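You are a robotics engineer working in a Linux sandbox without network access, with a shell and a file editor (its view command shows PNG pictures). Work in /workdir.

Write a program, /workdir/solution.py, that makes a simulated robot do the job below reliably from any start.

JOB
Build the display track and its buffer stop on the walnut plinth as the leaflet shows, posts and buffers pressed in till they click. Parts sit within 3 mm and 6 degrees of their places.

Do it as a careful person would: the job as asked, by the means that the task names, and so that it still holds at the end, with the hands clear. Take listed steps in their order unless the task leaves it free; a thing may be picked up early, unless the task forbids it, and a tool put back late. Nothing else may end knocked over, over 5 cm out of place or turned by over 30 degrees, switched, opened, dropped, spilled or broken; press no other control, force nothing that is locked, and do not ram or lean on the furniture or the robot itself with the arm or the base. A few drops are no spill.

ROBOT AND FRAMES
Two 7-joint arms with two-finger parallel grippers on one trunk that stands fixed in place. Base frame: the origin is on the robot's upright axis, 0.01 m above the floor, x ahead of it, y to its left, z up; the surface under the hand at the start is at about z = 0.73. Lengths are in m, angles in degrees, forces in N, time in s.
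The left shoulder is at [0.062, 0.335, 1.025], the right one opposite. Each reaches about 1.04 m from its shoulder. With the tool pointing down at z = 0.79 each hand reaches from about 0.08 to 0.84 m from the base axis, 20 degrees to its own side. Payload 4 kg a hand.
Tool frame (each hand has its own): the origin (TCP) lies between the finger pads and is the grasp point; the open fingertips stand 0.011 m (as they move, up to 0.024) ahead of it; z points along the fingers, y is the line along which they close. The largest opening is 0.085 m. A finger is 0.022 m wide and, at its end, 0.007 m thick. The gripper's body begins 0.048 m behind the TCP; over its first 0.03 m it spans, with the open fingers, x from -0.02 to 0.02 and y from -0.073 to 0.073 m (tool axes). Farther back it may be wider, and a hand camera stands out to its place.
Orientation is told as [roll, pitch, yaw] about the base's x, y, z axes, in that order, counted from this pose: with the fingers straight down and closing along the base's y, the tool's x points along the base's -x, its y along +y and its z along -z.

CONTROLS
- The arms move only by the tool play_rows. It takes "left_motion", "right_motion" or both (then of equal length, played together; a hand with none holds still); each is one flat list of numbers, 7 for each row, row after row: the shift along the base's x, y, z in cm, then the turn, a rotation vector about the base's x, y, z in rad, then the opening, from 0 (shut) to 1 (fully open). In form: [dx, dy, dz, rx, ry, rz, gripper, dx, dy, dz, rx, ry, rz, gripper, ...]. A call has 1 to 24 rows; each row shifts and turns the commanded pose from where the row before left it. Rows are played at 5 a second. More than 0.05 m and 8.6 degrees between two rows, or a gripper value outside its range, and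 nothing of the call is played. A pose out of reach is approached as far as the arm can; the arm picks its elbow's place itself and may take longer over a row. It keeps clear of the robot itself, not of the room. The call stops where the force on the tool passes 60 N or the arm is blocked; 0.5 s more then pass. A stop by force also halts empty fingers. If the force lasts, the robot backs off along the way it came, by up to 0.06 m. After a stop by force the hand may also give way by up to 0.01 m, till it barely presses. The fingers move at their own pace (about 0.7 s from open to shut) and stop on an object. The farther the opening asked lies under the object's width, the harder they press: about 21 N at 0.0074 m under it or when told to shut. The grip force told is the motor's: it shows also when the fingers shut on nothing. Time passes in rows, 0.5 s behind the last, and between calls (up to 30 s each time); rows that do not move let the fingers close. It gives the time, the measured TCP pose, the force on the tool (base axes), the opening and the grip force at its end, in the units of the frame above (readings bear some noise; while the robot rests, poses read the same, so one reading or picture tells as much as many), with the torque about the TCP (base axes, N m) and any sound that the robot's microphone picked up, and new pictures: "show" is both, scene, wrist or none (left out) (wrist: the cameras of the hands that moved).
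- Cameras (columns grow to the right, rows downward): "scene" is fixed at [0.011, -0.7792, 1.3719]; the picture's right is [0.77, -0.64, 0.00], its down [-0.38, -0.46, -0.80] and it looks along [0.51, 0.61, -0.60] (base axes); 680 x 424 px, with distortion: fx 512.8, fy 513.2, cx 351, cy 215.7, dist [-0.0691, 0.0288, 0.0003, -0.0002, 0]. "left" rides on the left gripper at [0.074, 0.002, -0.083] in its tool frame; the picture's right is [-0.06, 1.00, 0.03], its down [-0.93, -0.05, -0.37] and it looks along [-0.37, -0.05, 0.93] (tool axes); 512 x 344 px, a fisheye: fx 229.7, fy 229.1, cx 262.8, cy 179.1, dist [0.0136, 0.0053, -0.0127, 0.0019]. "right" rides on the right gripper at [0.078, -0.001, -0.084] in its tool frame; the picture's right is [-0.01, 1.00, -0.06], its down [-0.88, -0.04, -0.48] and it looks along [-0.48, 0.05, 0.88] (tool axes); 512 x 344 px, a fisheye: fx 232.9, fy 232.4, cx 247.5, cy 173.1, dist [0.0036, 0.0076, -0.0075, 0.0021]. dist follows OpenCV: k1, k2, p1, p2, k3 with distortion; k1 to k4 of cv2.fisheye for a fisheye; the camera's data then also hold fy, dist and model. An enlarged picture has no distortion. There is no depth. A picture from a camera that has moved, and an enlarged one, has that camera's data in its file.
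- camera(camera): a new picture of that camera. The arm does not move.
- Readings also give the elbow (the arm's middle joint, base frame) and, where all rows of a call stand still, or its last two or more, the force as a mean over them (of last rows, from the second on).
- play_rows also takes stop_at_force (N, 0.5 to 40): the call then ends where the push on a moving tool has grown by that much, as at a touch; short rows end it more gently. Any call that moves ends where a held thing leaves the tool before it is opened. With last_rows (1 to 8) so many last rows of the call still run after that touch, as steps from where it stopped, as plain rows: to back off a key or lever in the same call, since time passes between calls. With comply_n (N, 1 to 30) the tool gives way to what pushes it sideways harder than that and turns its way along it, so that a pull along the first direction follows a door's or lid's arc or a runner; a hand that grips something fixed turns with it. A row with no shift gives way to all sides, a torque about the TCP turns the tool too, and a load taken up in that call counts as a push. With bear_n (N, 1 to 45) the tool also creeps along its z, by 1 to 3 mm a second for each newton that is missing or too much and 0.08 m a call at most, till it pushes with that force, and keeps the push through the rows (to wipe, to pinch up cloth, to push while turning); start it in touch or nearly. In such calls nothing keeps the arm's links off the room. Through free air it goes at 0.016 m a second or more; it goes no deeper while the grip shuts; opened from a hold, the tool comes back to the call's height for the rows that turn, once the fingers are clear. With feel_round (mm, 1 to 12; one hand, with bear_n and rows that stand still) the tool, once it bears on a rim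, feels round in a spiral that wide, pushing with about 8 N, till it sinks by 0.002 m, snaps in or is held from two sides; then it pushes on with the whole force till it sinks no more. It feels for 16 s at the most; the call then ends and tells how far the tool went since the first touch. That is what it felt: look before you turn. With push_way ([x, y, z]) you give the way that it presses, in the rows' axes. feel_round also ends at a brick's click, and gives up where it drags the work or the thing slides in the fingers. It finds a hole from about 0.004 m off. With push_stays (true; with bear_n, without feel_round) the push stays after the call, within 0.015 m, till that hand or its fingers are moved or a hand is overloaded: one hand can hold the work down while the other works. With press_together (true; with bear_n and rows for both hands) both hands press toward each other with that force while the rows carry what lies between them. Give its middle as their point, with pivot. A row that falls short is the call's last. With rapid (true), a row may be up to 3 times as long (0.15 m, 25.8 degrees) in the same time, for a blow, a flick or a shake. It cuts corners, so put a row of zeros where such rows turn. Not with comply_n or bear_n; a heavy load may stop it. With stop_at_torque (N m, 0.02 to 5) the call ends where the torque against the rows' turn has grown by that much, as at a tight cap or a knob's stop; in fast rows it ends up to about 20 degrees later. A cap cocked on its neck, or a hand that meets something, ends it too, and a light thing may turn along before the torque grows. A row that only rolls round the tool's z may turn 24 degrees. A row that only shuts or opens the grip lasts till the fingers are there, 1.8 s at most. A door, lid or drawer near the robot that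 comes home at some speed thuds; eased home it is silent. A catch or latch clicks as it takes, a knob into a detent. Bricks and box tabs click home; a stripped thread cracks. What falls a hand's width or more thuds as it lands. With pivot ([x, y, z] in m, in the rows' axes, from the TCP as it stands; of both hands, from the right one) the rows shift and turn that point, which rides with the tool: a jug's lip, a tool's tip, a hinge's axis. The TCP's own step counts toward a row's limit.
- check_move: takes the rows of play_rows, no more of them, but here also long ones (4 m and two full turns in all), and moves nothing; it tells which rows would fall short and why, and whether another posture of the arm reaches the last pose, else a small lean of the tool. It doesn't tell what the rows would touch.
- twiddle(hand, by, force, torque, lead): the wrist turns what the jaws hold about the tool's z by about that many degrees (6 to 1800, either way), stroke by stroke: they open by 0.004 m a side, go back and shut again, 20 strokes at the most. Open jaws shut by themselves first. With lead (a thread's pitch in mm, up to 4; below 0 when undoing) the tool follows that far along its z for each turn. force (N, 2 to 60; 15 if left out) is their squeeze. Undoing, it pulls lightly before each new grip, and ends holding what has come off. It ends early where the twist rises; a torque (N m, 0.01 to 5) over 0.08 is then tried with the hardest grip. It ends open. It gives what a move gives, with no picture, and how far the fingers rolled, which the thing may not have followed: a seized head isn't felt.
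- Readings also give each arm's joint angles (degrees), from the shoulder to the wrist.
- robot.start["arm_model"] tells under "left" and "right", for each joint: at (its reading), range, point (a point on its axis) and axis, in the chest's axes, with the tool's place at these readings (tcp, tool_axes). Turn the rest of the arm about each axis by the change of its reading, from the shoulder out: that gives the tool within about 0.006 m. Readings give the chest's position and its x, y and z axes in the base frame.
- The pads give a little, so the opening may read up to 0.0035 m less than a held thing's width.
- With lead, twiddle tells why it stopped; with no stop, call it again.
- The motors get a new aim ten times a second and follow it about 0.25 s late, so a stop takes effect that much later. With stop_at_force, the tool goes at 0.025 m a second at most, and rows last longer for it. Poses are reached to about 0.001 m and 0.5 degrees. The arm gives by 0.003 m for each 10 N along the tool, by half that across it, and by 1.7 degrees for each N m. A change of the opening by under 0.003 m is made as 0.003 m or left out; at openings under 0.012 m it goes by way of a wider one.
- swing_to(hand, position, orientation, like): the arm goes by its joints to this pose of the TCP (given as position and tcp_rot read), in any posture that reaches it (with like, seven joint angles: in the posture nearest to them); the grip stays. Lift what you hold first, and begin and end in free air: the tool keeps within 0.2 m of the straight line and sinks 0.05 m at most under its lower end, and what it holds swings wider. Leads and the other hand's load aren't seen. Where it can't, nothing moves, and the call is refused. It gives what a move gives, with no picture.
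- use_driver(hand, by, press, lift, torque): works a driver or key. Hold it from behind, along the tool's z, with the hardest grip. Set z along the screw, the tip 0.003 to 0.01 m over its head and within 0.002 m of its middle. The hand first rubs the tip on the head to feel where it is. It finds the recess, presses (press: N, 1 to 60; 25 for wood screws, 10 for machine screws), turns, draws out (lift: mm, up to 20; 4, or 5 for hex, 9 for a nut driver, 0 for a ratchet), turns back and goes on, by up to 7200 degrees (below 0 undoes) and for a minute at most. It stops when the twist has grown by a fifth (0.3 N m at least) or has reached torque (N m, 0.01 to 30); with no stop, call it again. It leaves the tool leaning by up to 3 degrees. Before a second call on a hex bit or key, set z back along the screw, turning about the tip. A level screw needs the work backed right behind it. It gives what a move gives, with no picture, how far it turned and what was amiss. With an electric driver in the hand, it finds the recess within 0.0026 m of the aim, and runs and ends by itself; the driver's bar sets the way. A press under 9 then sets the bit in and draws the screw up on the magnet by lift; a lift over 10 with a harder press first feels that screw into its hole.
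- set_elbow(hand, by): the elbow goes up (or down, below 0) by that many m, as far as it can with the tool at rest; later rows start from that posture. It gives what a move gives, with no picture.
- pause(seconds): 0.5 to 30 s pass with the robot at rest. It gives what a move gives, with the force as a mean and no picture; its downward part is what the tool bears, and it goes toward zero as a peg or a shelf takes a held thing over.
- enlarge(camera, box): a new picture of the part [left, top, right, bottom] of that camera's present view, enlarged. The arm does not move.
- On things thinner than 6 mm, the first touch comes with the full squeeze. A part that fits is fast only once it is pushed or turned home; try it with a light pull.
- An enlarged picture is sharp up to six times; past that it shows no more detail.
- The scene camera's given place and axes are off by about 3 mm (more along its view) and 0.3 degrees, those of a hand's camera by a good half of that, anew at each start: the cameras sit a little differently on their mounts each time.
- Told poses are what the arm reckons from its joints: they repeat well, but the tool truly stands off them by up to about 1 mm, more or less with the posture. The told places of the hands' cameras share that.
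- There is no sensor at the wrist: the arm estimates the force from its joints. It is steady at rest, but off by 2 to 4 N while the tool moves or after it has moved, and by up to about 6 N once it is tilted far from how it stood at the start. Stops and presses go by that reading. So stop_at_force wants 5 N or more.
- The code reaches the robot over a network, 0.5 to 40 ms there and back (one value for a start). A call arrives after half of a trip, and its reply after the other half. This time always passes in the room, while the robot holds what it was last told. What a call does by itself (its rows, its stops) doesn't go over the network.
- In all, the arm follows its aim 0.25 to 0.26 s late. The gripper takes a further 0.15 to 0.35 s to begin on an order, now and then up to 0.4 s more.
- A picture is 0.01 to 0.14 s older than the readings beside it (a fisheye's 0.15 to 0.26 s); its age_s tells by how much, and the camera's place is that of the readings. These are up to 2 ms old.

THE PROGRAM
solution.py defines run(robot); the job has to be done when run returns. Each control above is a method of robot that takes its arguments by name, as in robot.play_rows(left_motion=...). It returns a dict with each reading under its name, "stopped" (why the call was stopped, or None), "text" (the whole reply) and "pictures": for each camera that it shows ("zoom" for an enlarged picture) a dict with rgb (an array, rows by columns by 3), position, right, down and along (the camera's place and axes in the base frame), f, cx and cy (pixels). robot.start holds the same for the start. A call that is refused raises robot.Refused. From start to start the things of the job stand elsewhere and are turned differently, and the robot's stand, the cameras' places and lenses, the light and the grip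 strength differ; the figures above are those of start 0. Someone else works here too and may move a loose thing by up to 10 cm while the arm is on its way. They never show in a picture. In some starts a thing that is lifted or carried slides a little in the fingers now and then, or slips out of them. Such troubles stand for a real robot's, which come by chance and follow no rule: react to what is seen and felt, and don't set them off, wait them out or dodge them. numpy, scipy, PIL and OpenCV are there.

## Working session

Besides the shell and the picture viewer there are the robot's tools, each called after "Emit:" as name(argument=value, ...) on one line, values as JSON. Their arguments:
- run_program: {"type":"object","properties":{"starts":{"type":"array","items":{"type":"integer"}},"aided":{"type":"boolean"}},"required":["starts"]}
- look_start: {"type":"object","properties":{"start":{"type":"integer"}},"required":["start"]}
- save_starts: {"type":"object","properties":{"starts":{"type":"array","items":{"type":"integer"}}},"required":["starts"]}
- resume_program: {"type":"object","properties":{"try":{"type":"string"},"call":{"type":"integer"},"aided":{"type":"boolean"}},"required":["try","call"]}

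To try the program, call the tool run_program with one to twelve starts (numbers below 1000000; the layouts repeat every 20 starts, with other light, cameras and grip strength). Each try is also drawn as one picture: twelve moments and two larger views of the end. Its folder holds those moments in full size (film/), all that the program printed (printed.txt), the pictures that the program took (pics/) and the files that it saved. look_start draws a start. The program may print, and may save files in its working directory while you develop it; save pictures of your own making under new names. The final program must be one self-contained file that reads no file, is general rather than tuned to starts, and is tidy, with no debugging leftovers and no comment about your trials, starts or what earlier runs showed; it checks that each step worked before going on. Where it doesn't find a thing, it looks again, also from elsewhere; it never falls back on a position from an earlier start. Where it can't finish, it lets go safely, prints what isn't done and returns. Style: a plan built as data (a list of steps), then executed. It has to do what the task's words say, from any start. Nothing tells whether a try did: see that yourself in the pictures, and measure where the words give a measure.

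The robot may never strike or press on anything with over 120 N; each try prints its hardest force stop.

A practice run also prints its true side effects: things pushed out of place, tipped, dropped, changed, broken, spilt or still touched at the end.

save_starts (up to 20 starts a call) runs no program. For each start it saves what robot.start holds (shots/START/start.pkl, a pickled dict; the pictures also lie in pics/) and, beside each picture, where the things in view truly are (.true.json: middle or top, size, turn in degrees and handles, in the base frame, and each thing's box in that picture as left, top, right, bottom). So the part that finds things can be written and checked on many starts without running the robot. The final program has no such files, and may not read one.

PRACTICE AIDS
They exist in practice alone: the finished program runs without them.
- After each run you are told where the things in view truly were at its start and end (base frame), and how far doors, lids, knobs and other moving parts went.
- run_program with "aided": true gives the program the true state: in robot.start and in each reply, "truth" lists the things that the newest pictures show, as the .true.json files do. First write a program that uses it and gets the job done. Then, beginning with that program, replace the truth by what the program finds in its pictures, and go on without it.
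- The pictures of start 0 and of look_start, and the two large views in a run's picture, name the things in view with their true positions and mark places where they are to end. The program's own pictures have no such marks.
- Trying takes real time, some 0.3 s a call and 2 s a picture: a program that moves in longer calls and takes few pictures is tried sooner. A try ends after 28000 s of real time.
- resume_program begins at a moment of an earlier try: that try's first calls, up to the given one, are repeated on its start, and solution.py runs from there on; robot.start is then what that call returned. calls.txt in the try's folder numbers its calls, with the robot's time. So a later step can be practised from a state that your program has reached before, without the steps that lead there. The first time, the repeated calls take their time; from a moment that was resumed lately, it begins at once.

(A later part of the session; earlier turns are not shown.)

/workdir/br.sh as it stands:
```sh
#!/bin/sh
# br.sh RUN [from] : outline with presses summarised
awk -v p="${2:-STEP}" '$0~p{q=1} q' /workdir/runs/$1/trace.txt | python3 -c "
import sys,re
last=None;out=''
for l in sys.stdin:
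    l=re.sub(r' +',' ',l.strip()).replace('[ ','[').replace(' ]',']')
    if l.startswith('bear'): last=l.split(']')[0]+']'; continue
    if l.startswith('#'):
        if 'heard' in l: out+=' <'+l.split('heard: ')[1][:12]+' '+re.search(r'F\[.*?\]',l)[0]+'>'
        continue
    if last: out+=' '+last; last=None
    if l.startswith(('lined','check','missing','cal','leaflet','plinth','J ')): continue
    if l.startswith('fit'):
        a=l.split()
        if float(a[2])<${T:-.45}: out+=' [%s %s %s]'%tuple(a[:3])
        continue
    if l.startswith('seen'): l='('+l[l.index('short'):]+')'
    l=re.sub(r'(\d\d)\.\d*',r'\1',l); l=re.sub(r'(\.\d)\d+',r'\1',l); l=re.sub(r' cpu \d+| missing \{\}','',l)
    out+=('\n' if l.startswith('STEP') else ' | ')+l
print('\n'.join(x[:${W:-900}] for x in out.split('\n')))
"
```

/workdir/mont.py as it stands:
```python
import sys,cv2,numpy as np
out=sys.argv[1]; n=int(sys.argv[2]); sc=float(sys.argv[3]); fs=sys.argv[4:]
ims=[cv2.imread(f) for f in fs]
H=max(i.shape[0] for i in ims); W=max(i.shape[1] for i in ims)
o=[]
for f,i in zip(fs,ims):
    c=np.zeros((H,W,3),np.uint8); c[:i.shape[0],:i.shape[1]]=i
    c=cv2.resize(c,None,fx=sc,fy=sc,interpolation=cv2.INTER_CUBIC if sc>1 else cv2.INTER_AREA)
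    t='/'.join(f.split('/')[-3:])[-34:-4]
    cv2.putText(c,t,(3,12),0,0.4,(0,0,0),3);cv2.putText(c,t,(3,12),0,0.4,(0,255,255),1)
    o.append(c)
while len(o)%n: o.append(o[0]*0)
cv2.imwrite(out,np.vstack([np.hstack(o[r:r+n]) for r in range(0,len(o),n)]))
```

```bash
cd /workdir && W=1500 T=.4 ./br.sh 062_start147 | sed 's/PLAN buffer at[^|]*|/P/g' | sed -n 3,5p; grep -B4 "PRINT buffer 2: the plinth" runs/062_start147/trace.txt | grep "fit" | sed 's/  */ /g' | head -6; grep "^seen beam" runs/062_start147/trace.txt runs/061_start147/trace.txt -h | sed 's/  */ /g'| head -14; n=$(grep -B4 "PRINT buffer 2: the plinth" runs/062_start147/trace.txt | grep -o "fit[0-9]*" | sed -n '4p;6p' | tr -d 'fit'); set -- $n; python3 mont.py /tmp/m.png 3 0.7 runs/062_start147/f$(($1-1)).jpg runs/062_start147/f$1.jpg runs/062_start147/f$2.jpg
```

```text
STEP buffer 2 call 504 state 1 | P PLAN none ['[730 -109 748] [0.5 -79 100]'] | FOUND state 2 | P FOUND state 3 | P peg in -0.2 [fit29 beam 0.37] | peg in -0.1 | peg in 1.1 bear [1.15 0.87 -0.65] | peg in 3.7 slid 0.6 <snap F[0.8 -27.7 2.3]> bear [0.2 -0.2 -0.3] [fit49 beam 0.37] | (short 1.1 off 2.8) [fit51 work 0.37] [fit52 work 0.37] [fit53 plinth 0.00] | PRINT buffer 2: the plinth is no longer where it was
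STEP buffer 2 call 665 state 4 bear [0.2 -0.1 -0.2] [fit61 beam 0.23] [fit63 beam 0.13] [fit65 beam 0.18] | (short 0.0 off 2.5) [fit67 work 0.37] [fit68 work 0.38] [fit75 beam 0.38] [fit77 beam 0.33] [fit79 beam 0.16] | (short 0.1 off 2.4) [fit93 beam 0.14] | (short 0.8 off 2.2) [fit95 work 0.35] [fit96 work 0.36] [fit97 plinth 0.00] | PRINT buffer 2: the plinth is no longer where it was
STEP buffer 2 call 714 state 5 bear [0.5 -0.2 -0.1] [fit107 beam 0.15] [fit109 beam 0.19] | (short 0.0 off 2.1) [fit111 work 0.34] [fit112 work 0.35] [fit113 plinth 0.00] | PRINT buffer 2: the plinth is no longer where it was
 fit51 work 0.37 moved [ 0.68 -0.59 -0.16] [-0.03 -0.2 -0.02]
 fit52 work 0.37 moved [ 0.71 -0.58 -0.18] [-0.04 -0.18 -0.05]
 fit53 plinth 0.00 moved [0. 0. 0.] [0. 0. 0.]
 fit95 work 0.35 moved [ 1.22 -0.62 -0.22] [-0.06 -0.44 -0.11]
 fit96 work 0.36 moved [ 1.3 -0.59 -0.28] [-0.1 -0.46 -0.15]
 fit97 plinth 0.00 moved [0. 0. 0.] [0. 0. 0.]
seen beam [0.35 1.13 1.08] [-0.73 -0.12 1.24] short 1.1 off 2.8
seen beam [ 0.21 0.54 -0.51] [-2.09 -0.1 1.23] short 0.0 off 2.5
seen beam [-0.22 0.48 -0. ] [-2.06 0.2 1.25] short 0.1 off 2.4
seen beam [0.11 0.77 0.76] [-0.53 0.09 1.1 ] short 0.8 off 2.2
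seen beam [-0.07 0.42 -0.33] [-1.47 -0. 1.16] short 0.0 off 2.1
seen beam [-0.67 0.12 -0.63] [-1.88 -0.36 1.16] short 0.0 off 2.1
seen beam [ 0.09 0.3 -0.54] [-2.08 0.17 1.19] short 0.0 off 2.1
seen beam [-0.21 0.22 -0.82] [-1.99 -0.02 1.18] short 0.0 off 2.0
seen beam [-0.21 0.07 -0.81] [-1.88 -0.1 1.1 ] short 0.0 off 1.8
seen beam [-0.25 0.07 -0.84] [-1.85 -0.06 1.1 ] short 0.0 off 1.8
seen beam [0.02 0.3 0.07] [-0.2 -0.19 -0.03] short 0.1 off 0.4
seen beam [0.03 0.13 0.78] [0.45 0.04 0.34] short 0.8 off 0.6
seen beam [-0.44 0.02 1.29] [0.49 0.13 0.41] short 1.3 off 0.8
seen beam [-0.24 -0.73 -0.38] [-0.79 0.05 0.23] short 0.0 off 1.2[ WARN:0@0.010] global loadsave.cpp:275 findDecoder imread_('runs/062_start147/f94.jpg'): can't open/read file: check file path/integrity
[ WARN:0@0.010] global loadsave.cpp:275 findDecoder imread_('runs/062_start147/f95.jpg'): can't open/read file: check file path/integrity
[ WARN:0@0.010] global loadsave.cpp:275 findDecoder imread_('runs/062_start147/f97.jpg'): can't open/read file: check file path/integrity
Traceback (most recent call last):
  File "/workdir/mont.py", line 4, in <module>
    H=max(i.shape[0] for i in ims); W=max(i.shape[1] for i in ims)
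  File "/workdir/mont.py", line 4, in <genexpr>
    H=max(i.shape[0] for i in ims); W=max(i.shape[1] for i in ims)
          ^^^^^^^
AttributeError: 'NoneType' object has no attribute 'shape'
```

View /tmp/m.png

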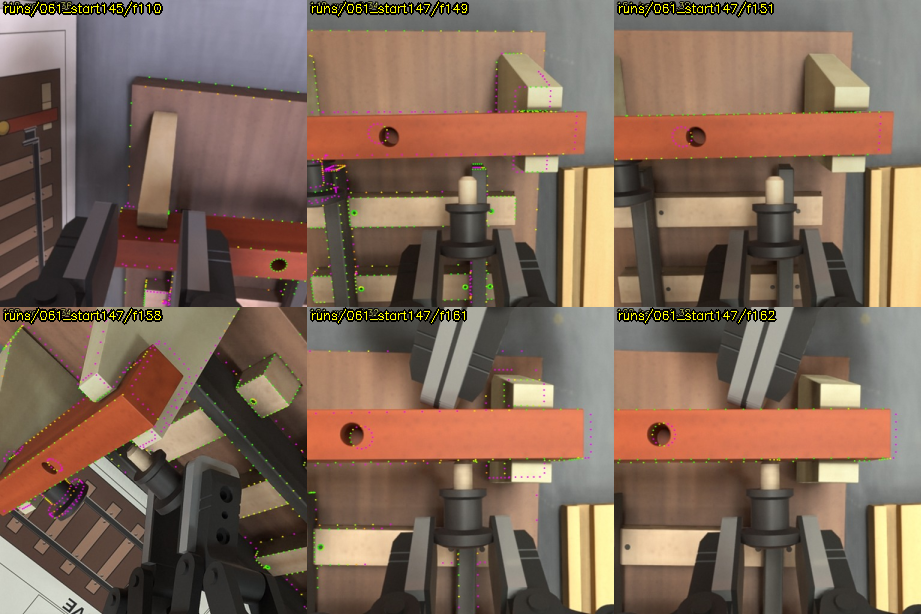

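```bash
cd /workdir && python3 mont.py /tmp/m.png 3 0.8 runs/062_start147/f051.jpg runs/062_start147/f095.jpg runs/062_start147/f092.jpg; sed -n '/^def probe/,/^def calibrate/p' src/20_vision.py
```

```text
def probe(thing, view, reach, others=()):
    """Looks across each visible edge point of the thing, that far to either side, for edges."""
    eye = apply(inverse(thing.pose), view.eye)
    points, tangents = thing.shape.edges(eye)
    keep = view.frames(apply(thing.pose, points))
    keep[keep] = ~thing.shape.hides(points[keep], eye, -0.12 * MM)
    points, tangents = apply(thing.pose, points[keep]), tangents[keep] @ thing.pose[:3, :3].T
    normals = np.cross(tangents, unit(points - view.eye))
    keep = view.shows(points, others) & (np.linalg.norm(normals, axis=1) > 0.3)
    points, tangents, normals = points[keep], tangents[keep], unit(normals[keep])
    if not len(points):
        return Probes(points, normals, np.zeros((0, PEAKS)), np.zeros((0, PEAKS)), np.zeros(0), np.zeros(0))
    pixel = np.median(np.linalg.norm(points - view.eye, axis=1)) / view.picture["f"]
    pace = max(0.7 * pixel, reach / 25)
    count = int(max(reach / pace, 4)) + 2
    across = points[:, None] + np.arange(-count, count + 1)[:, None] * pace * normals[:, None]
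    image = view.blurred(round(0.5 + 0.4 * pace / pixel, 1))
    shades = np.mean([view.sample(across + k * pace * tangents[:, None], image) for k in (-2, 0, 2)], axis=0)
    shades = 100 * np.log(shades + 50)
    slope = np.linalg.norm(shades[:, 2:] - shades[:, :-2], axis=-1)
    before, here, after = slope[:, :-2], slope[:, 1:-1], slope[:, 2:]
    peaks = np.where((here > before) & (here >= after), here, 0)
    fine = 0.5 * (after - before) / np.maximum(2 * here - before - after, 1e-6)
    where = (np.arange(2 - count, count - 1) + np.clip(fine, -0.5, 0.5)) * pace
    best = np.argsort(-peaks, axis=1)[:, :PEAKS]
    peaks, where = np.take_along_axis(peaks, best, 1), np.take_along_axis(where, best, 1)
    return Probes(points, normals, np.float32(where), peaks ** 2 / (peaks ** 2 + 6.0 ** 2),
                  np.full(len(points), 1.3 * pace), shares(points, tangents, normals, view.eye, 2.5 * pace))


def shares(points, tangents, normals, eye, width):
    """Edges that fall together in the picture share one vote."""
    near, far = np.nonzero(cdist(unit(points - eye), unit(points - eye)) < 0.02)
    gaps = points[far] - points[near]
    beside = (np.abs(np.sum(gaps * normals[near], axis=1)) < width) & (np.abs(np.sum(normals[far] * normals[near], axis=1)) > 0.95)
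    same = beside & (np.linalg.norm(np.cross(gaps, tangents[near]), axis=1) < 0.6 * MM)
    return np.bincount(near, same) / np.bincount(near, beside)


def settle(probes, rates, doubt, blur, tries=1, pull=0.0):
    """Changes of the unknowns that lay the probes on edges: the best one, and up to two rivals.

    rates tells how each unknown moves each probe, doubt how uncertain each unknown is,
    and pull where its expected value lies.
    """
    rates = rates * doubt
    pull = pull / doubt
    guesses = np.random.default_rng(0).uniform(-1.5, 1.5, (tries, len(doubt)))
    guesses[0] = 0
    for width in blur * np.array([1, 1, 0.7, 0.5, 0.35, 0.25, 0.15, 0]):
        offsets, weights = probes.match(guesses @ rates.T, width)
        weights = 0.2 * weights * probes.shares / np.maximum(width, probes.grain) ** 2
        weighted = weights[:, None, :] * rates.T
        guesses = np.linalg.solve(weighted @ rates + np.eye(len(doubt)),
                                  weighted @ offsets[..., None] + pull[:, None])[..., 0]
    merits = probes.match(guesses @ rates.T, 0)[1] @ probes.shares - 0.5 * ((guesses - pull) ** 2).sum(axis=1)
    kept = []
    for k in np.argsort(-merits):
        distinct = all(np.abs(rates @ (guesses[k] - other)).max() > blur / 2 for other in kept)
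        if not kept or len(kept) < 3 and distinct and merits[k] > 0.88 * merits.max():
            kept.append(guesses[k])
    return np.array(kept) * doubt


def motion_rates(probes, centre):
    return np.hstack([probes.normals, np.cross(probes.points - centre, probes.normals)])


def best_fit(options):
    return max(options, key=lambda option: option[1], default=(None, 0))


def best_few(options):
    return sorted(options, key=lambda option: -option[1])[:3]


def fit(thing, views, doubt, others=(), axes=np.eye(3)):
    """The thing moved onto its edges in the views, and a score from 0 to 1.

    doubt is the uncertainty of its pose, along and about the given axes. The score is made of the
    share of all edges found, and the share found of those that pin down its loosest motion.
    """
    radius = np.linalg.norm(thing.corners - thing.middle, axis=1).max()
    reach = 2 * np.hypot(doubt[:3].max(), radius * doubt[3:].max())
    basis = np.kron(np.eye(2), axes)

    def refine(thing, moved, spans):
        centre = thing.middle
        probes = Probes.joined([probe(thing, view, spans[0], others) for view in views])
        if len(probes.points) < 20:
            return thing, 0.0
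        rates = motion_rates(probes, centre) @ basis
        steps = settle(probes, rates, doubt, spans[0] / 4, 60 if spans[0] == reach else 1, -moved)
        things = [thing.at(stepped(frame(centre), basis @ step) @ frame(-centre) @ thing.pose) for step in steps]
        if spans[1:]:
            return best_fit(refine(thing, moved + step, spans[1:]) for thing, step in zip(things, steps))
        met = probes.match(rates @ steps[0], 0.3 * MM)[1] * probes.shares
        share = met.sum() / probes.shares.sum()
        rates = rates / np.repeat((1, radius), 3)
        weakest = eigvalsh(rates.T * met @ rates + 0.5 * share * np.eye(6), rates.T * probes.shares @ rates + 0.5 * np.eye(6))[0]
        things[0].dbg = share, weakest
        return things[0], (share + weakest) / 2 - 0.004 * np.sum(((moved + steps[0]) / doubt) ** 2)

    return refine(thing, np.zeros(6), (reach, reach / 3, min(reach / 4, 1.2 * MM)))


def calibrate(plinth, scale, views):
```

View /tmp/m.png

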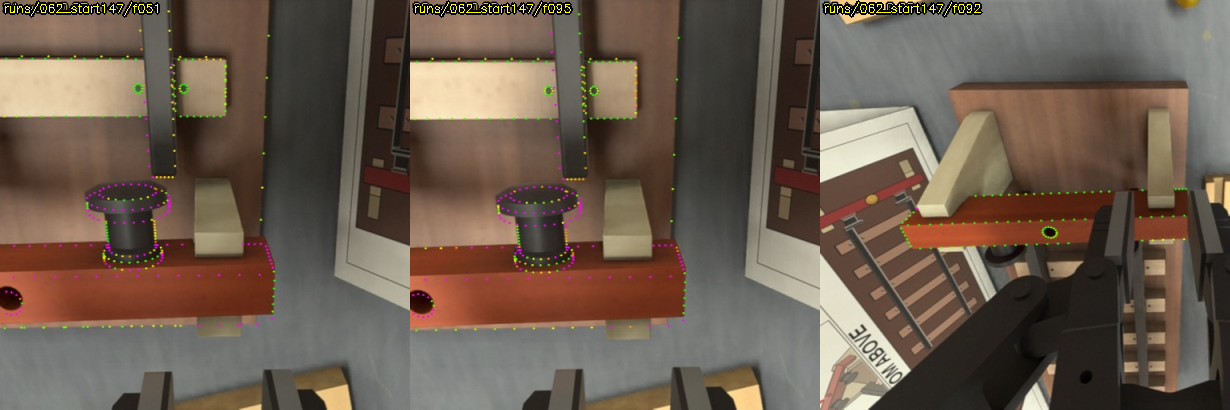

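```bash
cd /workdir && sed -n '/^def post_shape/,/^def buffer_shape/p' src/10_shapes.py; grep -n "^POST_TOP\|^BEAM_OVER\|^BUFFER_TOP" src/*.py; grep -n "\.work(\|\.parts(" src/*.py | cut -c1-150
```

```text
def post_shape(scale):
    shape = Shape(scale)
    for outline in ([(-24, 0), (24, 0), (24, 11), (9.8, 52), (-24, 52)],
                    [(-24, 0), (-17.3, 0), (-17.3, 66), (-24, 66)],
                    [(-2.7, 11), (24, 11), (5, 66), (-2.7, 66)]):
        shape.solid([(x, y, z) for x, z in outline for y in (-6, 6)])
    shape.cut([(-24, 0), (24, 0), (24, 11), (5, 66), (-2.7, 66), (-2.7, 52),
               (-17.3, 52), (-17.3, 66), (-24, 66)], 12)
    return shape.lathe(PEG, -14).lathe(PEG, 14)


def beam_shape(scale):
    shape = Shape(scale).block((-66, 66), (-7, 7), (-7, 11))
    for xs in ((-66, -58.3), (-45.7, 45.7), (58.3, 66)):
        shape.block(xs, (-7, 7), (-11, 11))
    half = [(66, 11), (66, -11), (58.3, -11), (58.3, -7), (45.7, -7), (45.7, -11)]
    shape.cut(half + [(-x, z) for x, z in half[::-1]], 14)
    for x in (-30, 30):
        shape.ring((x, 7, 0), 3.2, (X, Z), 16)
    return shape.ring((0, 0, 11), 3.2, count=16)


def buffer_shape(scale):
src/10_shapes.py:134:POST_TOP, BEAM_OVER_POST, BUFFER_TOP = np.array([(1, 0, 66), (-10, 0, 70), (0, 0, 17.5)]) * MM
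src/40_bench.py:97:        things = [self.plinth, *self.parts(), *self.fixtures.values(), *self.loose]
src/65_scout.py:75:        work = self.bench.work()
src/65_scout.py:206:            arm, work = self.go_look(bench.plinth.place, line), bench.work()
src/70_builder.py:261:        work = (refit(bench.work(but=step.name), [view], [sliding(2, 0.7), sliding(6, 2)], screens)
src/70_builder.py:262:                or refit(bench.plinth, [view], [sliding(2, 0.7)], screens + bench.parts()))
src/70_builder.py:266:                                   screens + bench.parts(but=step.into.name))
src/70_builder.py:436:            others = [bench.plinth, *bench.loose, *bench.parts(but=step.name)]
```

```bash
cd /workdir && ls && wc -l src/* && cat src/70_builder*
```

```text
be.sh
br.sh
dev
lay.py
mk.sh
mont.py
pics
res.sh
runs
shots
sm.sh
solution.py
src
src_bak016
src_bak020
src_bak024
src_bak040
src_bak051
src_bak057
src_bak060
start0
tr.sh
trace.txt
tv.sh
xs.sh
   114 src/00_head.py
   255 src/10_shapes.py
   130 src/15_kit.py
   277 src/20_vision.py
   229 src/30_arm.py
   159 src/40_bench.py
   341 src/50_planner.py
   257 src/60_search.py
   219 src/65_scout.py
   538 src/70_builder.py
  2519 total
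# --------------------------------------------------------------------------
# Handling parts
# --------------------------------------------------------------------------

def refit(thing, views, doubts, others=(), axes=np.eye(3)):
    """The thing, expected about there, fitted with ever wider doubts until it sits well on its edges; or None."""
    best, bar = None, FAIR_FIT
    for doubt in doubts:
        seen, score = fit(thing, views, doubt, others, axes)
        if score > bar:
            best, bar = seen, score
        if bar > CLEAR_FIT:
            break
        bar += 0.05
    return best


class Handler(Scout):
    """Picks parts up, passes them from hand to hand and sets them down."""

    def approach(self, hold, tool):
        """Brings the hold's arm to its stand-off from the tool pose, with the other one out of the way; gives the arm."""
        self.park(self.other(hold.arm))
        hold.arm.set_jaws(hold.opening)
        self.travel(hold.arm, backed(tool))
        return hold.arm

    def close_on(self, arm, tool, width, doubt=3.5 * MM):
        """Reaches to the pose from its stand-off and shuts the jaws on something of that width."""
        opening = arm.jaws
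        arm.move(backed(tool, 30 * MM), rest=1)
        if not arm.nudge(tool, stop_at_force=8, rest=0):
            arm.nudge(tool, stride=3 * MM, stop_at_force=8, rest=0)
        if apart(arm.pose, tool)[0] < 3 * MM:
            arm.set_jaws(0)
            if abs(arm.width - width) < doubt:
                return
        arm.snags.append(tool)
        self.let_go(arm, opening)
        raise Setback("the fingers did not get hold of the part")

    def let_go(self, arm, opening):
        arm.load = arm.dropped = None
        arm.set_jaws(opening)
        arm.move(backed(arm.aim), stride=12 * MM)

    def pick(self, part, hold):
        """Lifts the part; tells whether it did, or only found it shifted."""
        arm = self.approach(hold, hold.tool(part.pose))
        view = arm.look(around(part.corners, 8 * MM))
        seen = refit(part, [view], [spread(np.array([2, 2, 1]), 1.5), spread(5, 6)], self.bench.things(but=part))
        if seen is None:
            self.bench.lose(part)
            return False
        shift, degrees = apart(part.pose, seen.pose)
        part.pose = seen.pose
        if shift > 4 * MM or degrees > 6:
            return False
        self.close_on(arm, hold.tool(part.pose), hold.grasp.width)
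        self.bench.loose.remove(part)
        arm.load = part.at(inverse(arm.pose) @ part.pose @ hold.spin)
        arm.move(shifted(arm.aim, 12 * MM * Z), shifted(arm.aim, STAND_OFF * Z), stride=10 * MM, rest=0)
        return True

    def see_load(self, arm, views=()):
        """Measures how the load sits between the pads."""
        views = views or [arm.look(around(arm.carried(arm.pose)[0].corners, 8 * MM))]
        pose, doubt = arm.pose, spread if KINDS[arm.load.kind].round else sliding
        part = refit(arm.carried(pose)[0], views, [doubt(1, 2), doubt(4, 5), doubt(6, 15)],
                     self.bench.things(), pose[:3, [2, 0, 1]])
        if part is None:
            arm.play([np.zeros(6)])
            raise Setback(f"the {arm.load.kind} sits askew in the fingers")
        arm.load = part.at(inverse(pose) @ part.pose)

    def hand_over(self, transfer):
        giver, taker, grasp = transfer.pick.arm, transfer.put.arm, transfer.put.grasp
        taker.set_jaws(grasp.width + 16 * MM)
        self.travel(giver, transfer.meeting @ inverse(giver.load.pose))
        self.travel(taker, backed(transfer.meeting @ grasp.tool))
        self.see_load(giver)
        part = giver.carried(giver.pose)[0]
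        part = refit(part, [taker.look(part.corners)], [spread(1.5, 1.5)], giver.body(giver.pose, giver.width)) or part
        self.close_on(taker, part.pose @ grasp.tool, grasp.width)
        taker.load = part.at(inverse(taker.pose) @ part.pose)
        self.let_go(giver, giver.width + 12 * MM)
        self.park(giver)

    def set_down(self, arm, pose):
        """Lowers the load to about that pose, until it touches the table, and lets go."""
        tool = pose @ inverse(arm.load.pose)
        self.travel(arm, shifted(tool, STAND_OFF * Z))
        arm.nudge(shifted(tool, -10 * MM * Z), stride=3 * MM, stop_at_force=6, rest=0)
        self.bench.lose(arm.carried(arm.pose)[0])
        self.let_go(arm, arm.width + 14 * MM)

    def unload(self, arm):
        """Sets the load down at a free spot, whichever way up it is held."""
        part, room, options = arm.carried(arm.pose)[0], self.bench.room(), []
        for (rank, spot), yaw in itertools.product(enumerate(self.bench.free_spots(part)), range(-150, 181, 30)):
            shift = spot - np.r_[part.middle[:2], part.corners[:, 2].min()]
            tool = shifted(turned(arm.pose, Z, yaw, part.middle), shift)
            if room.gap(arm, shifted(tool, 8 * MM * Z), arm.width + 14 * MM, arm.load) > 2 * MM:
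                options.append((20 * rank + 0.1 * abs(yaw) + strain(arm, [tool, backed(tool)]), tool @ arm.load.pose))
        self.park(self.other(arm))
        self.set_down(arm, *cheapest(options, f"there is no room for the {part.kind}"))

    def poke(self, point):
        """Touches a point from above with the shut fingertips of one of the arms; gives that arm."""
        arm, tool = plan_poke(self.arms, self.bench.room(), point)
        self.park(self.other(arm))
        arm.set_jaws(0)
        self.travel(arm, shifted(tool, 25 * MM * Z))
        arm.nudge(shifted(tool, 15 * MM * Z), rest=1)
        arm.move(shifted(arm.aim, -30 * MM * Z), stride=2 * MM, stop_at_force=6, rest=0)
        if abs(step_between(tool, arm.pose)[2]) > 5 * MM:
            arm.move(shifted(arm.aim, STAND_OFF * Z))
            raise Setback("the fingertips did not meet the part")
        return arm

    def pin(self, part, shift):
        """Slides a flat part along with the fingertips on its top."""
        skin = apply(part.pose, part.shape.skin(2 * MM))
        aside = np.linalg.norm((skin - part.middle - 4 * MM * unit(shift))[:, :2], axis=1)
        arm = self.poke(skin[np.argmax(skin[:, 2] - 0.5 * aside)])
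        arm.move(shifted(arm.aim, -1.5 * MM * Z), shifted(arm.aim, shift - 1.5 * MM * Z), stride=4 * MM, stop_at_force=18)
        arm.move(shifted(arm.aim, STAND_OFF * Z))

    def scoop(self, part, shift):
        """Slides a round part along between the jaws."""
        hold, tool = plan_scoop(self.bench, self.arms, part, shift)
        arm = self.approach(hold, tool)
        self.close_on(arm, tool, 0.7 * hold.grasp.width, 0.5 * hold.grasp.width)
        arm.move(shifted(arm.aim, shift + MM * Z), stride=6 * MM, stop_at_force=12)
        self.let_go(arm, hold.opening)

    def drag(self, part):
        """Slides a part that cannot be taken properly into the open."""
        try:
            (self.scoop if KINDS[part.kind].round else self.pin)(part, plan_drag(self.bench, part))
        finally:
            self.bench.lose(part)

    def fetch(self, kind, seat, helpers):
        """Gets a part into a hand, held so that it can go into the seat; gives that hold."""
        bench = self.bench
        for _ in range(6):
            parts = self.find_parts(kind)
            strays = [part for part in parts if bench.plinth.distance(part.corners - 15 * MM * Z).min() < 0]
            parts = strays[:1] or parts
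            transfer = plan_transfer(bench, self.arms, parts, seat, helpers)
            plan_note(transfer, parts, seat)
            if transfer is None:
                self.drag(parts[0])
            elif self.pick(transfer.part, transfer.pick):
                if transfer.meeting is not None:
                    self.hand_over(transfer)
                if transfer.stopover is None:
                    return transfer.put
                self.see_load(transfer.put.arm)
                self.set_down(transfer.put.arm, transfer.stopover @ transfer.put.spin)
        raise Setback(f"no {kind} could be taken the right way")

    def free_hands(self):
        """Brings both hands up and empties them."""
        for arm in self.arms:
            with suppress(Setback):
                arm.play([np.zeros(6)])
            if arm.dropped:
                self.bench.lose(arm.dropped)
                arm.dropped = None
                arm.set_jaws(arm.width + 12 * MM)
            if self.room_for(arm).gap(arm, arm.pose, arm.width, arm.load) < 15 * MM:
                arm.move(shifted(arm.aim, STAND_OFF * Z), stride=10 * MM)
        for arm in self.arms:
            if arm.load:
                self.unload(arm)


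# --------------------------------------------------------------------------
# Building
# --------------------------------------------------------------------------

TRIES = 9
TOLERANCE = 2.3 * MM
WIGGLES = (0, 1.3 * MM, 2.4 * MM)
FEELS = np.array(2 * [(0, 0.4), (0, 1.3), (0, -0.5), (1, 0.4), (-1, 0.4), (0, 2.2), (0, -1.4)]) * MM
DRIVES = [(12, 1.1, np.inf), (21, 1.3, 3.6), (26, 1.3, 0)]
CHAMFER = 1.3 * MM
FIRM = 40


class Insertion:
    """An arm's load on its way into a step's seat. Lengths count along that way, short of the seat."""

    def __init__(self, bench, step, hold):
        self.bench, self.step, self.arm, self.spin = bench, step, hold.arm, hold.spin
        self.depth = step.depth * MM * bench.scale

    @property
    def way(self):
        return self.bench.way(self.step)

    @property
    def sideways(self):
        return self.bench.plinth.pose[:3, 1]

    @property
    def short(self):
        return step_between(self.arm.pose, self.tool(0))[:3] @ self.way

    @property
    def sunk(self):
        return self.depth - self.short

    def tool(self, short):
        return shifted(self.bench.seat(self.step) @ self.spin @ inverse(self.arm.load.pose), -short * self.way)

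    def line_up(self, offset=0):
        for short in self.depth + np.array([4, 2]) * MM:
            self.arm.nudge(shifted(self.tool(short), offset), self.bench.seated(self.step, short).place, rest=1)
            note("lined", short * 1000, step_between(self.tool(0) @ self.arm.load.pose, self.arm.pose @ self.arm.load.pose) * 1000)

    def go_to(self, short, stride, **options):
        self.arm.move(shifted(self.arm.aim, (self.short - short) * self.way), stride=stride, rest=0, **options)
        note("missing", self.short * 1000)

    def wiggle(self, radius, lean):
        """Leans that far along the way and spirals across it, so that the load finds its seat.

        A part that is half in already is only moved from side to side.
        """
        way, sideways, roundness = self.way, self.sideways, self.short > self.depth / 2
        base, centre = shifted(self.arm.aim, lean * way), self.arm.carried(self.arm.pose)[0].place
        poses = []
        for share in np.linspace(0, 1, 23):
            offset = np.cos(17 * share) * sideways + roundness * np.sin(17 * share) * np.cross(way, sideways)
            twist = 0.4 * roundness * radius / MM * np.sin(10 * share)
            poses.append(shifted(turned(base, way, twist, centre), radius * np.sqrt(share) * offset))
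        if radius:
            self.arm.move(*poses, base, rest=0)


class Builder(Handler):
    """Does the leaflet's steps."""

    def clicked(self):
        return any(arm.clicks for arm in self.arms)

    def is_fast(self, step):
        """Whether the step's part has just clicked home or holds others, so that it is not to be taken out again."""
        return step.clicks and self.clicked() or any(later.into is step and later.name in self.bench.built for later in PLAN)

    def watch(self, arm, step):
        """Measures the work round the step's seat; gives the picture, which shows the arm's load too."""
        bench, other = self.bench, self.other(arm)
        seated = bench.seated(step)
        corners = np.vstack([thing.corners for thing in (seated, *arm.carried(arm.pose))])
        view = arm.look(np.vstack([around(corners, 12 * MM), around(seated.place, (42 if step.into else 65) * MM)]))
        screens = bench.loose + other.body(other.pose, other.width) + (arm.carried(arm.pose) or [seated, bench.part(step.name)])
        work = (refit(bench.work(but=step.name), [view], [sliding(2, 0.7), sliding(6, 2)], screens)
                or refit(bench.plinth, [view], [sliding(2, 0.7)], screens + bench.parts()))
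        if work:
            bench.plinth.pose = work.pose
        host = step.into and refit(bench.part(step.into.name), [view], [spread(0.7, 0.7), sliding(3, 2)],
                                   screens + bench.parts(but=step.into.name))
        if host:
            bench.mount(step.into.name, host)
        elif not work:
            raise Setback("the plinth is no longer where it was")
        return view

    def take_aim(self, arm, step, from_aside=False):
        """Measures the seat and the load; with the other hand's camera too, where one view is not enough."""
        views = [self.watch(arm, step)]
        if from_aside:
            with suppress(Setback):
                views.append(self.look_from_aside(arm))
        self.see_load(arm, views)

    def lower(self, insertion):
        """Lowers the load into its seat, firmly if it has to click; tells whether it went in."""
        arm, step = insertion.arm, insertion.step
        insertion.line_up()
        for radius in WIGGLES:
            insertion.wiggle(radius, 2 * MM)
            insertion.go_to(-4 * MM, 2 * MM, stop_at_force=7)
            if step.clicks and not self.clicked():
                bear({arm: -Z}, FIRM, arm.pose[:3, 3])
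                if not self.clicked():
                    self.take_aim(arm, step, from_aside=True)
            if self.clicked() or insertion.short < (1.5 + step.leeway) * MM:
                return True
        return False

    def helpers(self, step):
        """The arm that has to hold against the step's push, if any does, with its tool pose."""
        if not step.brace:
            return {}
        bench, way = self.bench, self.bench.way(step)
        arm = max(self.arms, key=lambda arm: arm.side * way[1])
        return {arm: plan_brace(arm, bench.room(), bench.back(step), way)}

    @contextmanager
    def braced(self, arm, point, way):
        """Keeps the arm's shut fingertips at a point, to take a push along that way."""
        arm.set_jaws(0)
        tool = plan_brace(arm, self.room_for(arm), point, way)
        self.travel(arm, shifted(backed(tool, 20 * MM), 8 * MM * way))
        arm.move(shifted(tool, 8 * MM * way), stride=10 * MM)
        arm.nudge(shifted(tool, 0.5 * MM * way), stride=2 * MM, stop_at_force=8, rest=0)
        try:
            yield
        finally:
            aside = shifted(arm.aim, 15 * MM * way)
            arm.move(aside, backed(aside), stride=8 * MM, rest=0)

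    def push_in(self, insertion):
        """Feels for the hole with a buffer's peg and drives it in against the other hand; tells whether it went in."""
        arm, step, level = insertion.arm, insertion.step, insertion.tool(0)[2, 3]
        with self.braced(self.other(arm), self.bench.back(step), insertion.way):
            for (aside, up), enough in zip(FEELS, np.linspace(CHAMFER / 3, 0, len(FEELS))):
                insertion.line_up(aside * insertion.sideways + (level + up - insertion.tool(0)[2, 3]) * Z)
                insertion.go_to(insertion.depth - 3.5 * MM, MM)
                self.take_aim(arm, step)
                note("peg in", insertion.sunk * 1000)
                if insertion.sunk > enough and self.drive(insertion):
                    return True
                insertion.go_to(insertion.depth + 8 * MM, 4 * MM)
        return False

    def drive(self, insertion):
        """Pushes ever harder, until the load clicks home or is deep enough to be let go; tells whether it is in its hole."""
        arm, step, grip = insertion.arm, insertion.step, insertion.arm.load.place
        for force, least, enough in DRIVES:
            bear({self.other(arm): -insertion.way, arm: insertion.way}, force, self.bench.seated(step).place, insertion.short + MM)
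            if self.clicked():
                break
            self.take_aim(arm, step)
            note("peg in", insertion.sunk * 1000, "slid", np.linalg.norm(arm.load.place - grip) * 1000)
            if insertion.sunk < least * MM:
                return False
            if insertion.sunk > enough * MM or np.linalg.norm(arm.load.place - grip) > 3 * MM:
                break
        return True

    def insert(self, step, hold):
        """Brings the load into its seat and lets go. One that slips on its way in may well be in."""
        arm, insertion = hold.arm, Insertion(self.bench, step, hold)
        enter = self.push_in if step.brace else self.lower
        self.travel(arm, shifted(insertion.tool(insertion.depth + 7 * MM), 18 * MM * Z))
        self.take_aim(arm, step)
        arm.clicks = self.other(arm).clicks = 0
        for retry in range(3):
            arm.move(insertion.tool(insertion.depth + 7 * MM), stride=10 * MM)
            self.take_aim(arm, step, from_aside=retry > 0 or step.clicks)
            try:
                entered = enter(insertion)
            except Setback as setback:
                note("caught", setback)
                entered = self.clicked() or not arm.load or insertion.sunk > CHAMFER
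            if entered:
                self.bench.mount(step.name, self.bench.seated(step))
                return self.let_go(arm, hold.opening)
            insertion.go_to(insertion.depth + 3 * MM, 5 * MM)
        raise Setback(f"the {step.kind} does not go into its seat")

    def press(self, post, force=FIRM):
        """Presses a post home with the shut fingertips."""
        bench = self.bench
        pose, top = bench.part(post.name).pose, POST_TOP
        if BEAM.name in bench.built:
            pose, top = bench.seat(replace(post, into=BEAM)), BEAM_OVER_POST
        arm = self.poke(apply(pose, top * bench.scale))
        bear({arm: -Z}, force, arm.pose[:3, 3])
        arm.move(shifted(arm.aim, 30 * MM * Z))

    def squeeze(self, buffer):
        """Presses a buffer home between both hands' fingertips, on its head and on the back of the beam.

        Half in, it droops and would jam, so its head is first raised under a light push.
        """
        bench, way, (helper,) = self.bench, self.bench.way(buffer), self.helpers(buffer)
        arm, head = self.other(helper), apply(bench.part(buffer.name).pose, BUFFER_TOP * bench.scale)
        droop = np.clip(bench.seat(buffer)[2, 3] - head[2], MM, 2.5 * MM)
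        head[2] = bench.seat(buffer)[2, 3] - droop
        self.park(arm)
        with self.braced(helper, bench.back(buffer), way), self.braced(arm, head, -way):
            level = arm.pose[2, 3] + droop
            helper.move(shifted(helper.aim, -4 * MM * way), rest=0)
            arm.move(shifted(arm.aim, 4 * MM * way), stride=2 * MM, rest=0)
            for _ in range(2):
                arm.move(shifted(arm.aim, 0.5 * MM * way + (level - arm.pose[2, 3]) * Z), rest=1)
            bear({helper: -way, arm: way}, FIRM + 5, head)

    def rock(self, post, swing):
        """Rocks a post that far within its play, so that the beam's notches drop over it; leaves it upright."""
        bench, hold = self.bench, plan_pinch(self.bench, self.arms, post, POST_BY_ITS_BACK)
        arm = self.approach(hold, hold.tool(bench.seat(post)))
        self.watch(arm, post)
        tool = shifted(hold.tool(bench.seat(post)), -MM * Z)
        arm.move(backed(tool, 25 * MM), rest=1)
        if arm.nudge(tool, stop_at_force=8, rest=0):
            sway = (5 * MM + swing) * arm.aim[:3, 1]
            if swing:
                arm.move(*(shifted(arm.aim, side * sway) for side in (1, 1, -1, -1, 1, 1, -1, -1, 0)), stride=3 * MM)
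            arm.set_jaws(0)
        self.let_go(arm, hold.opening)

    def slide(self, rail, shift):
        hold = plan_pinch(self.bench, self.arms, rail, RAIL_BY_ITS_HEAD)
        tool = hold.tool(self.bench.seat(rail))
        arm = self.approach(hold, tool)
        self.close_on(arm, tool, hold.grasp.width)
        goal = shifted(arm.pose, shift)
        for _ in range(2):
            arm.nudge(goal)
        self.let_go(arm, hold.opening)

    def check(self, step):
        """Looks at the step's part, from more sides if in doubt.

        Gives how far it stands short of its seat, and how far its worst corner is out. A part
        that is not in its seat counts as loose again.
        """
        bench, views, clicked = self.bench, [], step.clicks and self.clicked()
        arm = min(self.arms, key=lambda arm: apart(arm.pose, bench.seat(step))[0] + 0.2 * arm.pose[2, 2])
        near = apart(arm.pose, bench.seat(step))[0] < 0.16 and arm.pose[2, 2] < -0.75 and not step.slides
        for line in [None] * bool(near) + list(SIGHT_LINES[[0, 4]]):
            try:
                if line is not None:
                    arm = self.go_look(bench.seat(step)[:3, 3], 0.85 * line)
                views.append(self.watch(arm, step))
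            except Setback:
                continue
            others = [bench.plinth, *bench.loose, *bench.parts(but=step.name)]
            part, score = best_fit(fit(bench.seated(step, short * MM), views, spread(doubt, doubt), others)
                                   for short in (range(0, 9, 2) if step.leeway and not clicked else [0])
                                   for doubt in ((1, 3) if views[1:] or step.slides or step.leeway else (1,)))
            gaps = bench.seated(step).corners - part.corners
            gaps -= np.outer(np.minimum(gaps @ bench.way(step), 0), bench.way(step))
            free = bench.seat(step)[:3, 0] if step.slides else bench.way(step) * (step.leeway > 0)
            short = np.mean(gaps @ free)
            off = np.linalg.norm(gaps - short * free, axis=1).max()
            note("seen", step.name, ps(inverse(bench.seat(step)) @ part.pose), f"short {short * 1000:.1f} off {off * 1000:.1f}")
            if score > FAIR_FIT and off < TOLERANCE + step.leeway * MM:
                if clicked:
                    return 0, np.abs(gaps @ bench.plinth.pose[:3, 1]).max()
                bench.mount(step.name, part if step.brace else part.at(shifted(bench.seat(step), -short * free)))
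                return short, np.linalg.norm(gaps, axis=1).max()
        if self.is_fast(step):
            return 0, 0
        if not views:
            raise Setback("the plinth is no longer where it was")
        bench.unmount(step.name, part, score > FAIR_FIT)
        raise Setback(f"the {step.kind} is not in its seat")

    def click_home(self, step):
        """Presses the step's part until it clicks."""
        for _ in range(2):
            if not self.clicked():
                self.check(step)
                (self.squeeze if step.brace else self.press)(step)
        short = 0 if self.clicked() else self.check(step)[0]
        if short > (step.depth - 1) * MM * self.bench.scale:
            self.bench.unmount(step.name, self.bench.part(step.name))
        if short > 0.8 * MM:
            raise Setback(f"the {step.kind} has not clicked home")
        self.bench.mount(step.name, self.bench.seated(step))

    def true_up(self, step):
        """Works the posts until the step's part, a post or the beam, stands square in its seat."""
        short, out = self.check(step)
        for post, swing in zip(2 * POSTS if step is BEAM else [step], np.array([1.5, 1.8, 2.1, 2.4]) * MM):
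            if out > swing:
                self.rock(post, swing * (step is BEAM and short > MM))
                short, out = self.check(step)
        if out > TOLERANCE and not self.is_fast(step):
            self.bench.unmount(step.name, self.bench.part(step.name))
            raise Setback(f"the {step.kind} does not settle")

    def centre(self, rail):
        """Slides a rail along its seat until its ends are where they belong."""
        for limit in (1, 1.3, 1.6, 2):
            short = self.check(rail)[0]
            if abs(short) < limit * MM:
                return
            self.slide(rail, short * self.bench.seat(rail)[:3, 0])
        raise Setback("the rail is not centred")

    def attempt(self, step):
        if step.name not in self.bench.built:
            self.insert(step, self.fetch(step.kind, self.bench.seat(step), self.helpers(step)))
        if step.clicks:
            self.click_home(step)
        if step.strains:
            self.press(step.strains, force=32)
        if step.slides:
            self.centre(step)
        elif step.leeway:
            self.true_up(step.into or step)
        else:
            self.check(step)

    def complete(self, step):
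        """Works at a step until it is seen to be done."""
        used = 0
        while used < TRIES:
            try:
                if used:
                    self.free_hands()
                    self.find_work()
                return self.attempt(step)
            except Setback as setback:
                print(f"{step.name}: {setback}")
                used += setback.tries
        raise Setback(f"{step.name} could not be fitted")

    def retire(self):
        """Lets go of everything safely and takes both hands away from the work."""
        if self.bench:
            with suppress(Setback):
                self.free_hands()
            for arm in self.arms:
                with suppress(Setback):
                    self.park(arm)


def run(robot):
    builder, to_do = Builder(robot), list(PLAN)
    try:
        builder.survey()
        while to_do:
            builder.complete(to_do[0])
            del to_do[0]
    except Setback as setback:
        print(f"Stopped: {setback}. Not done: {', '.join(step.name for step in to_do)}.")
    builder.retire()
```

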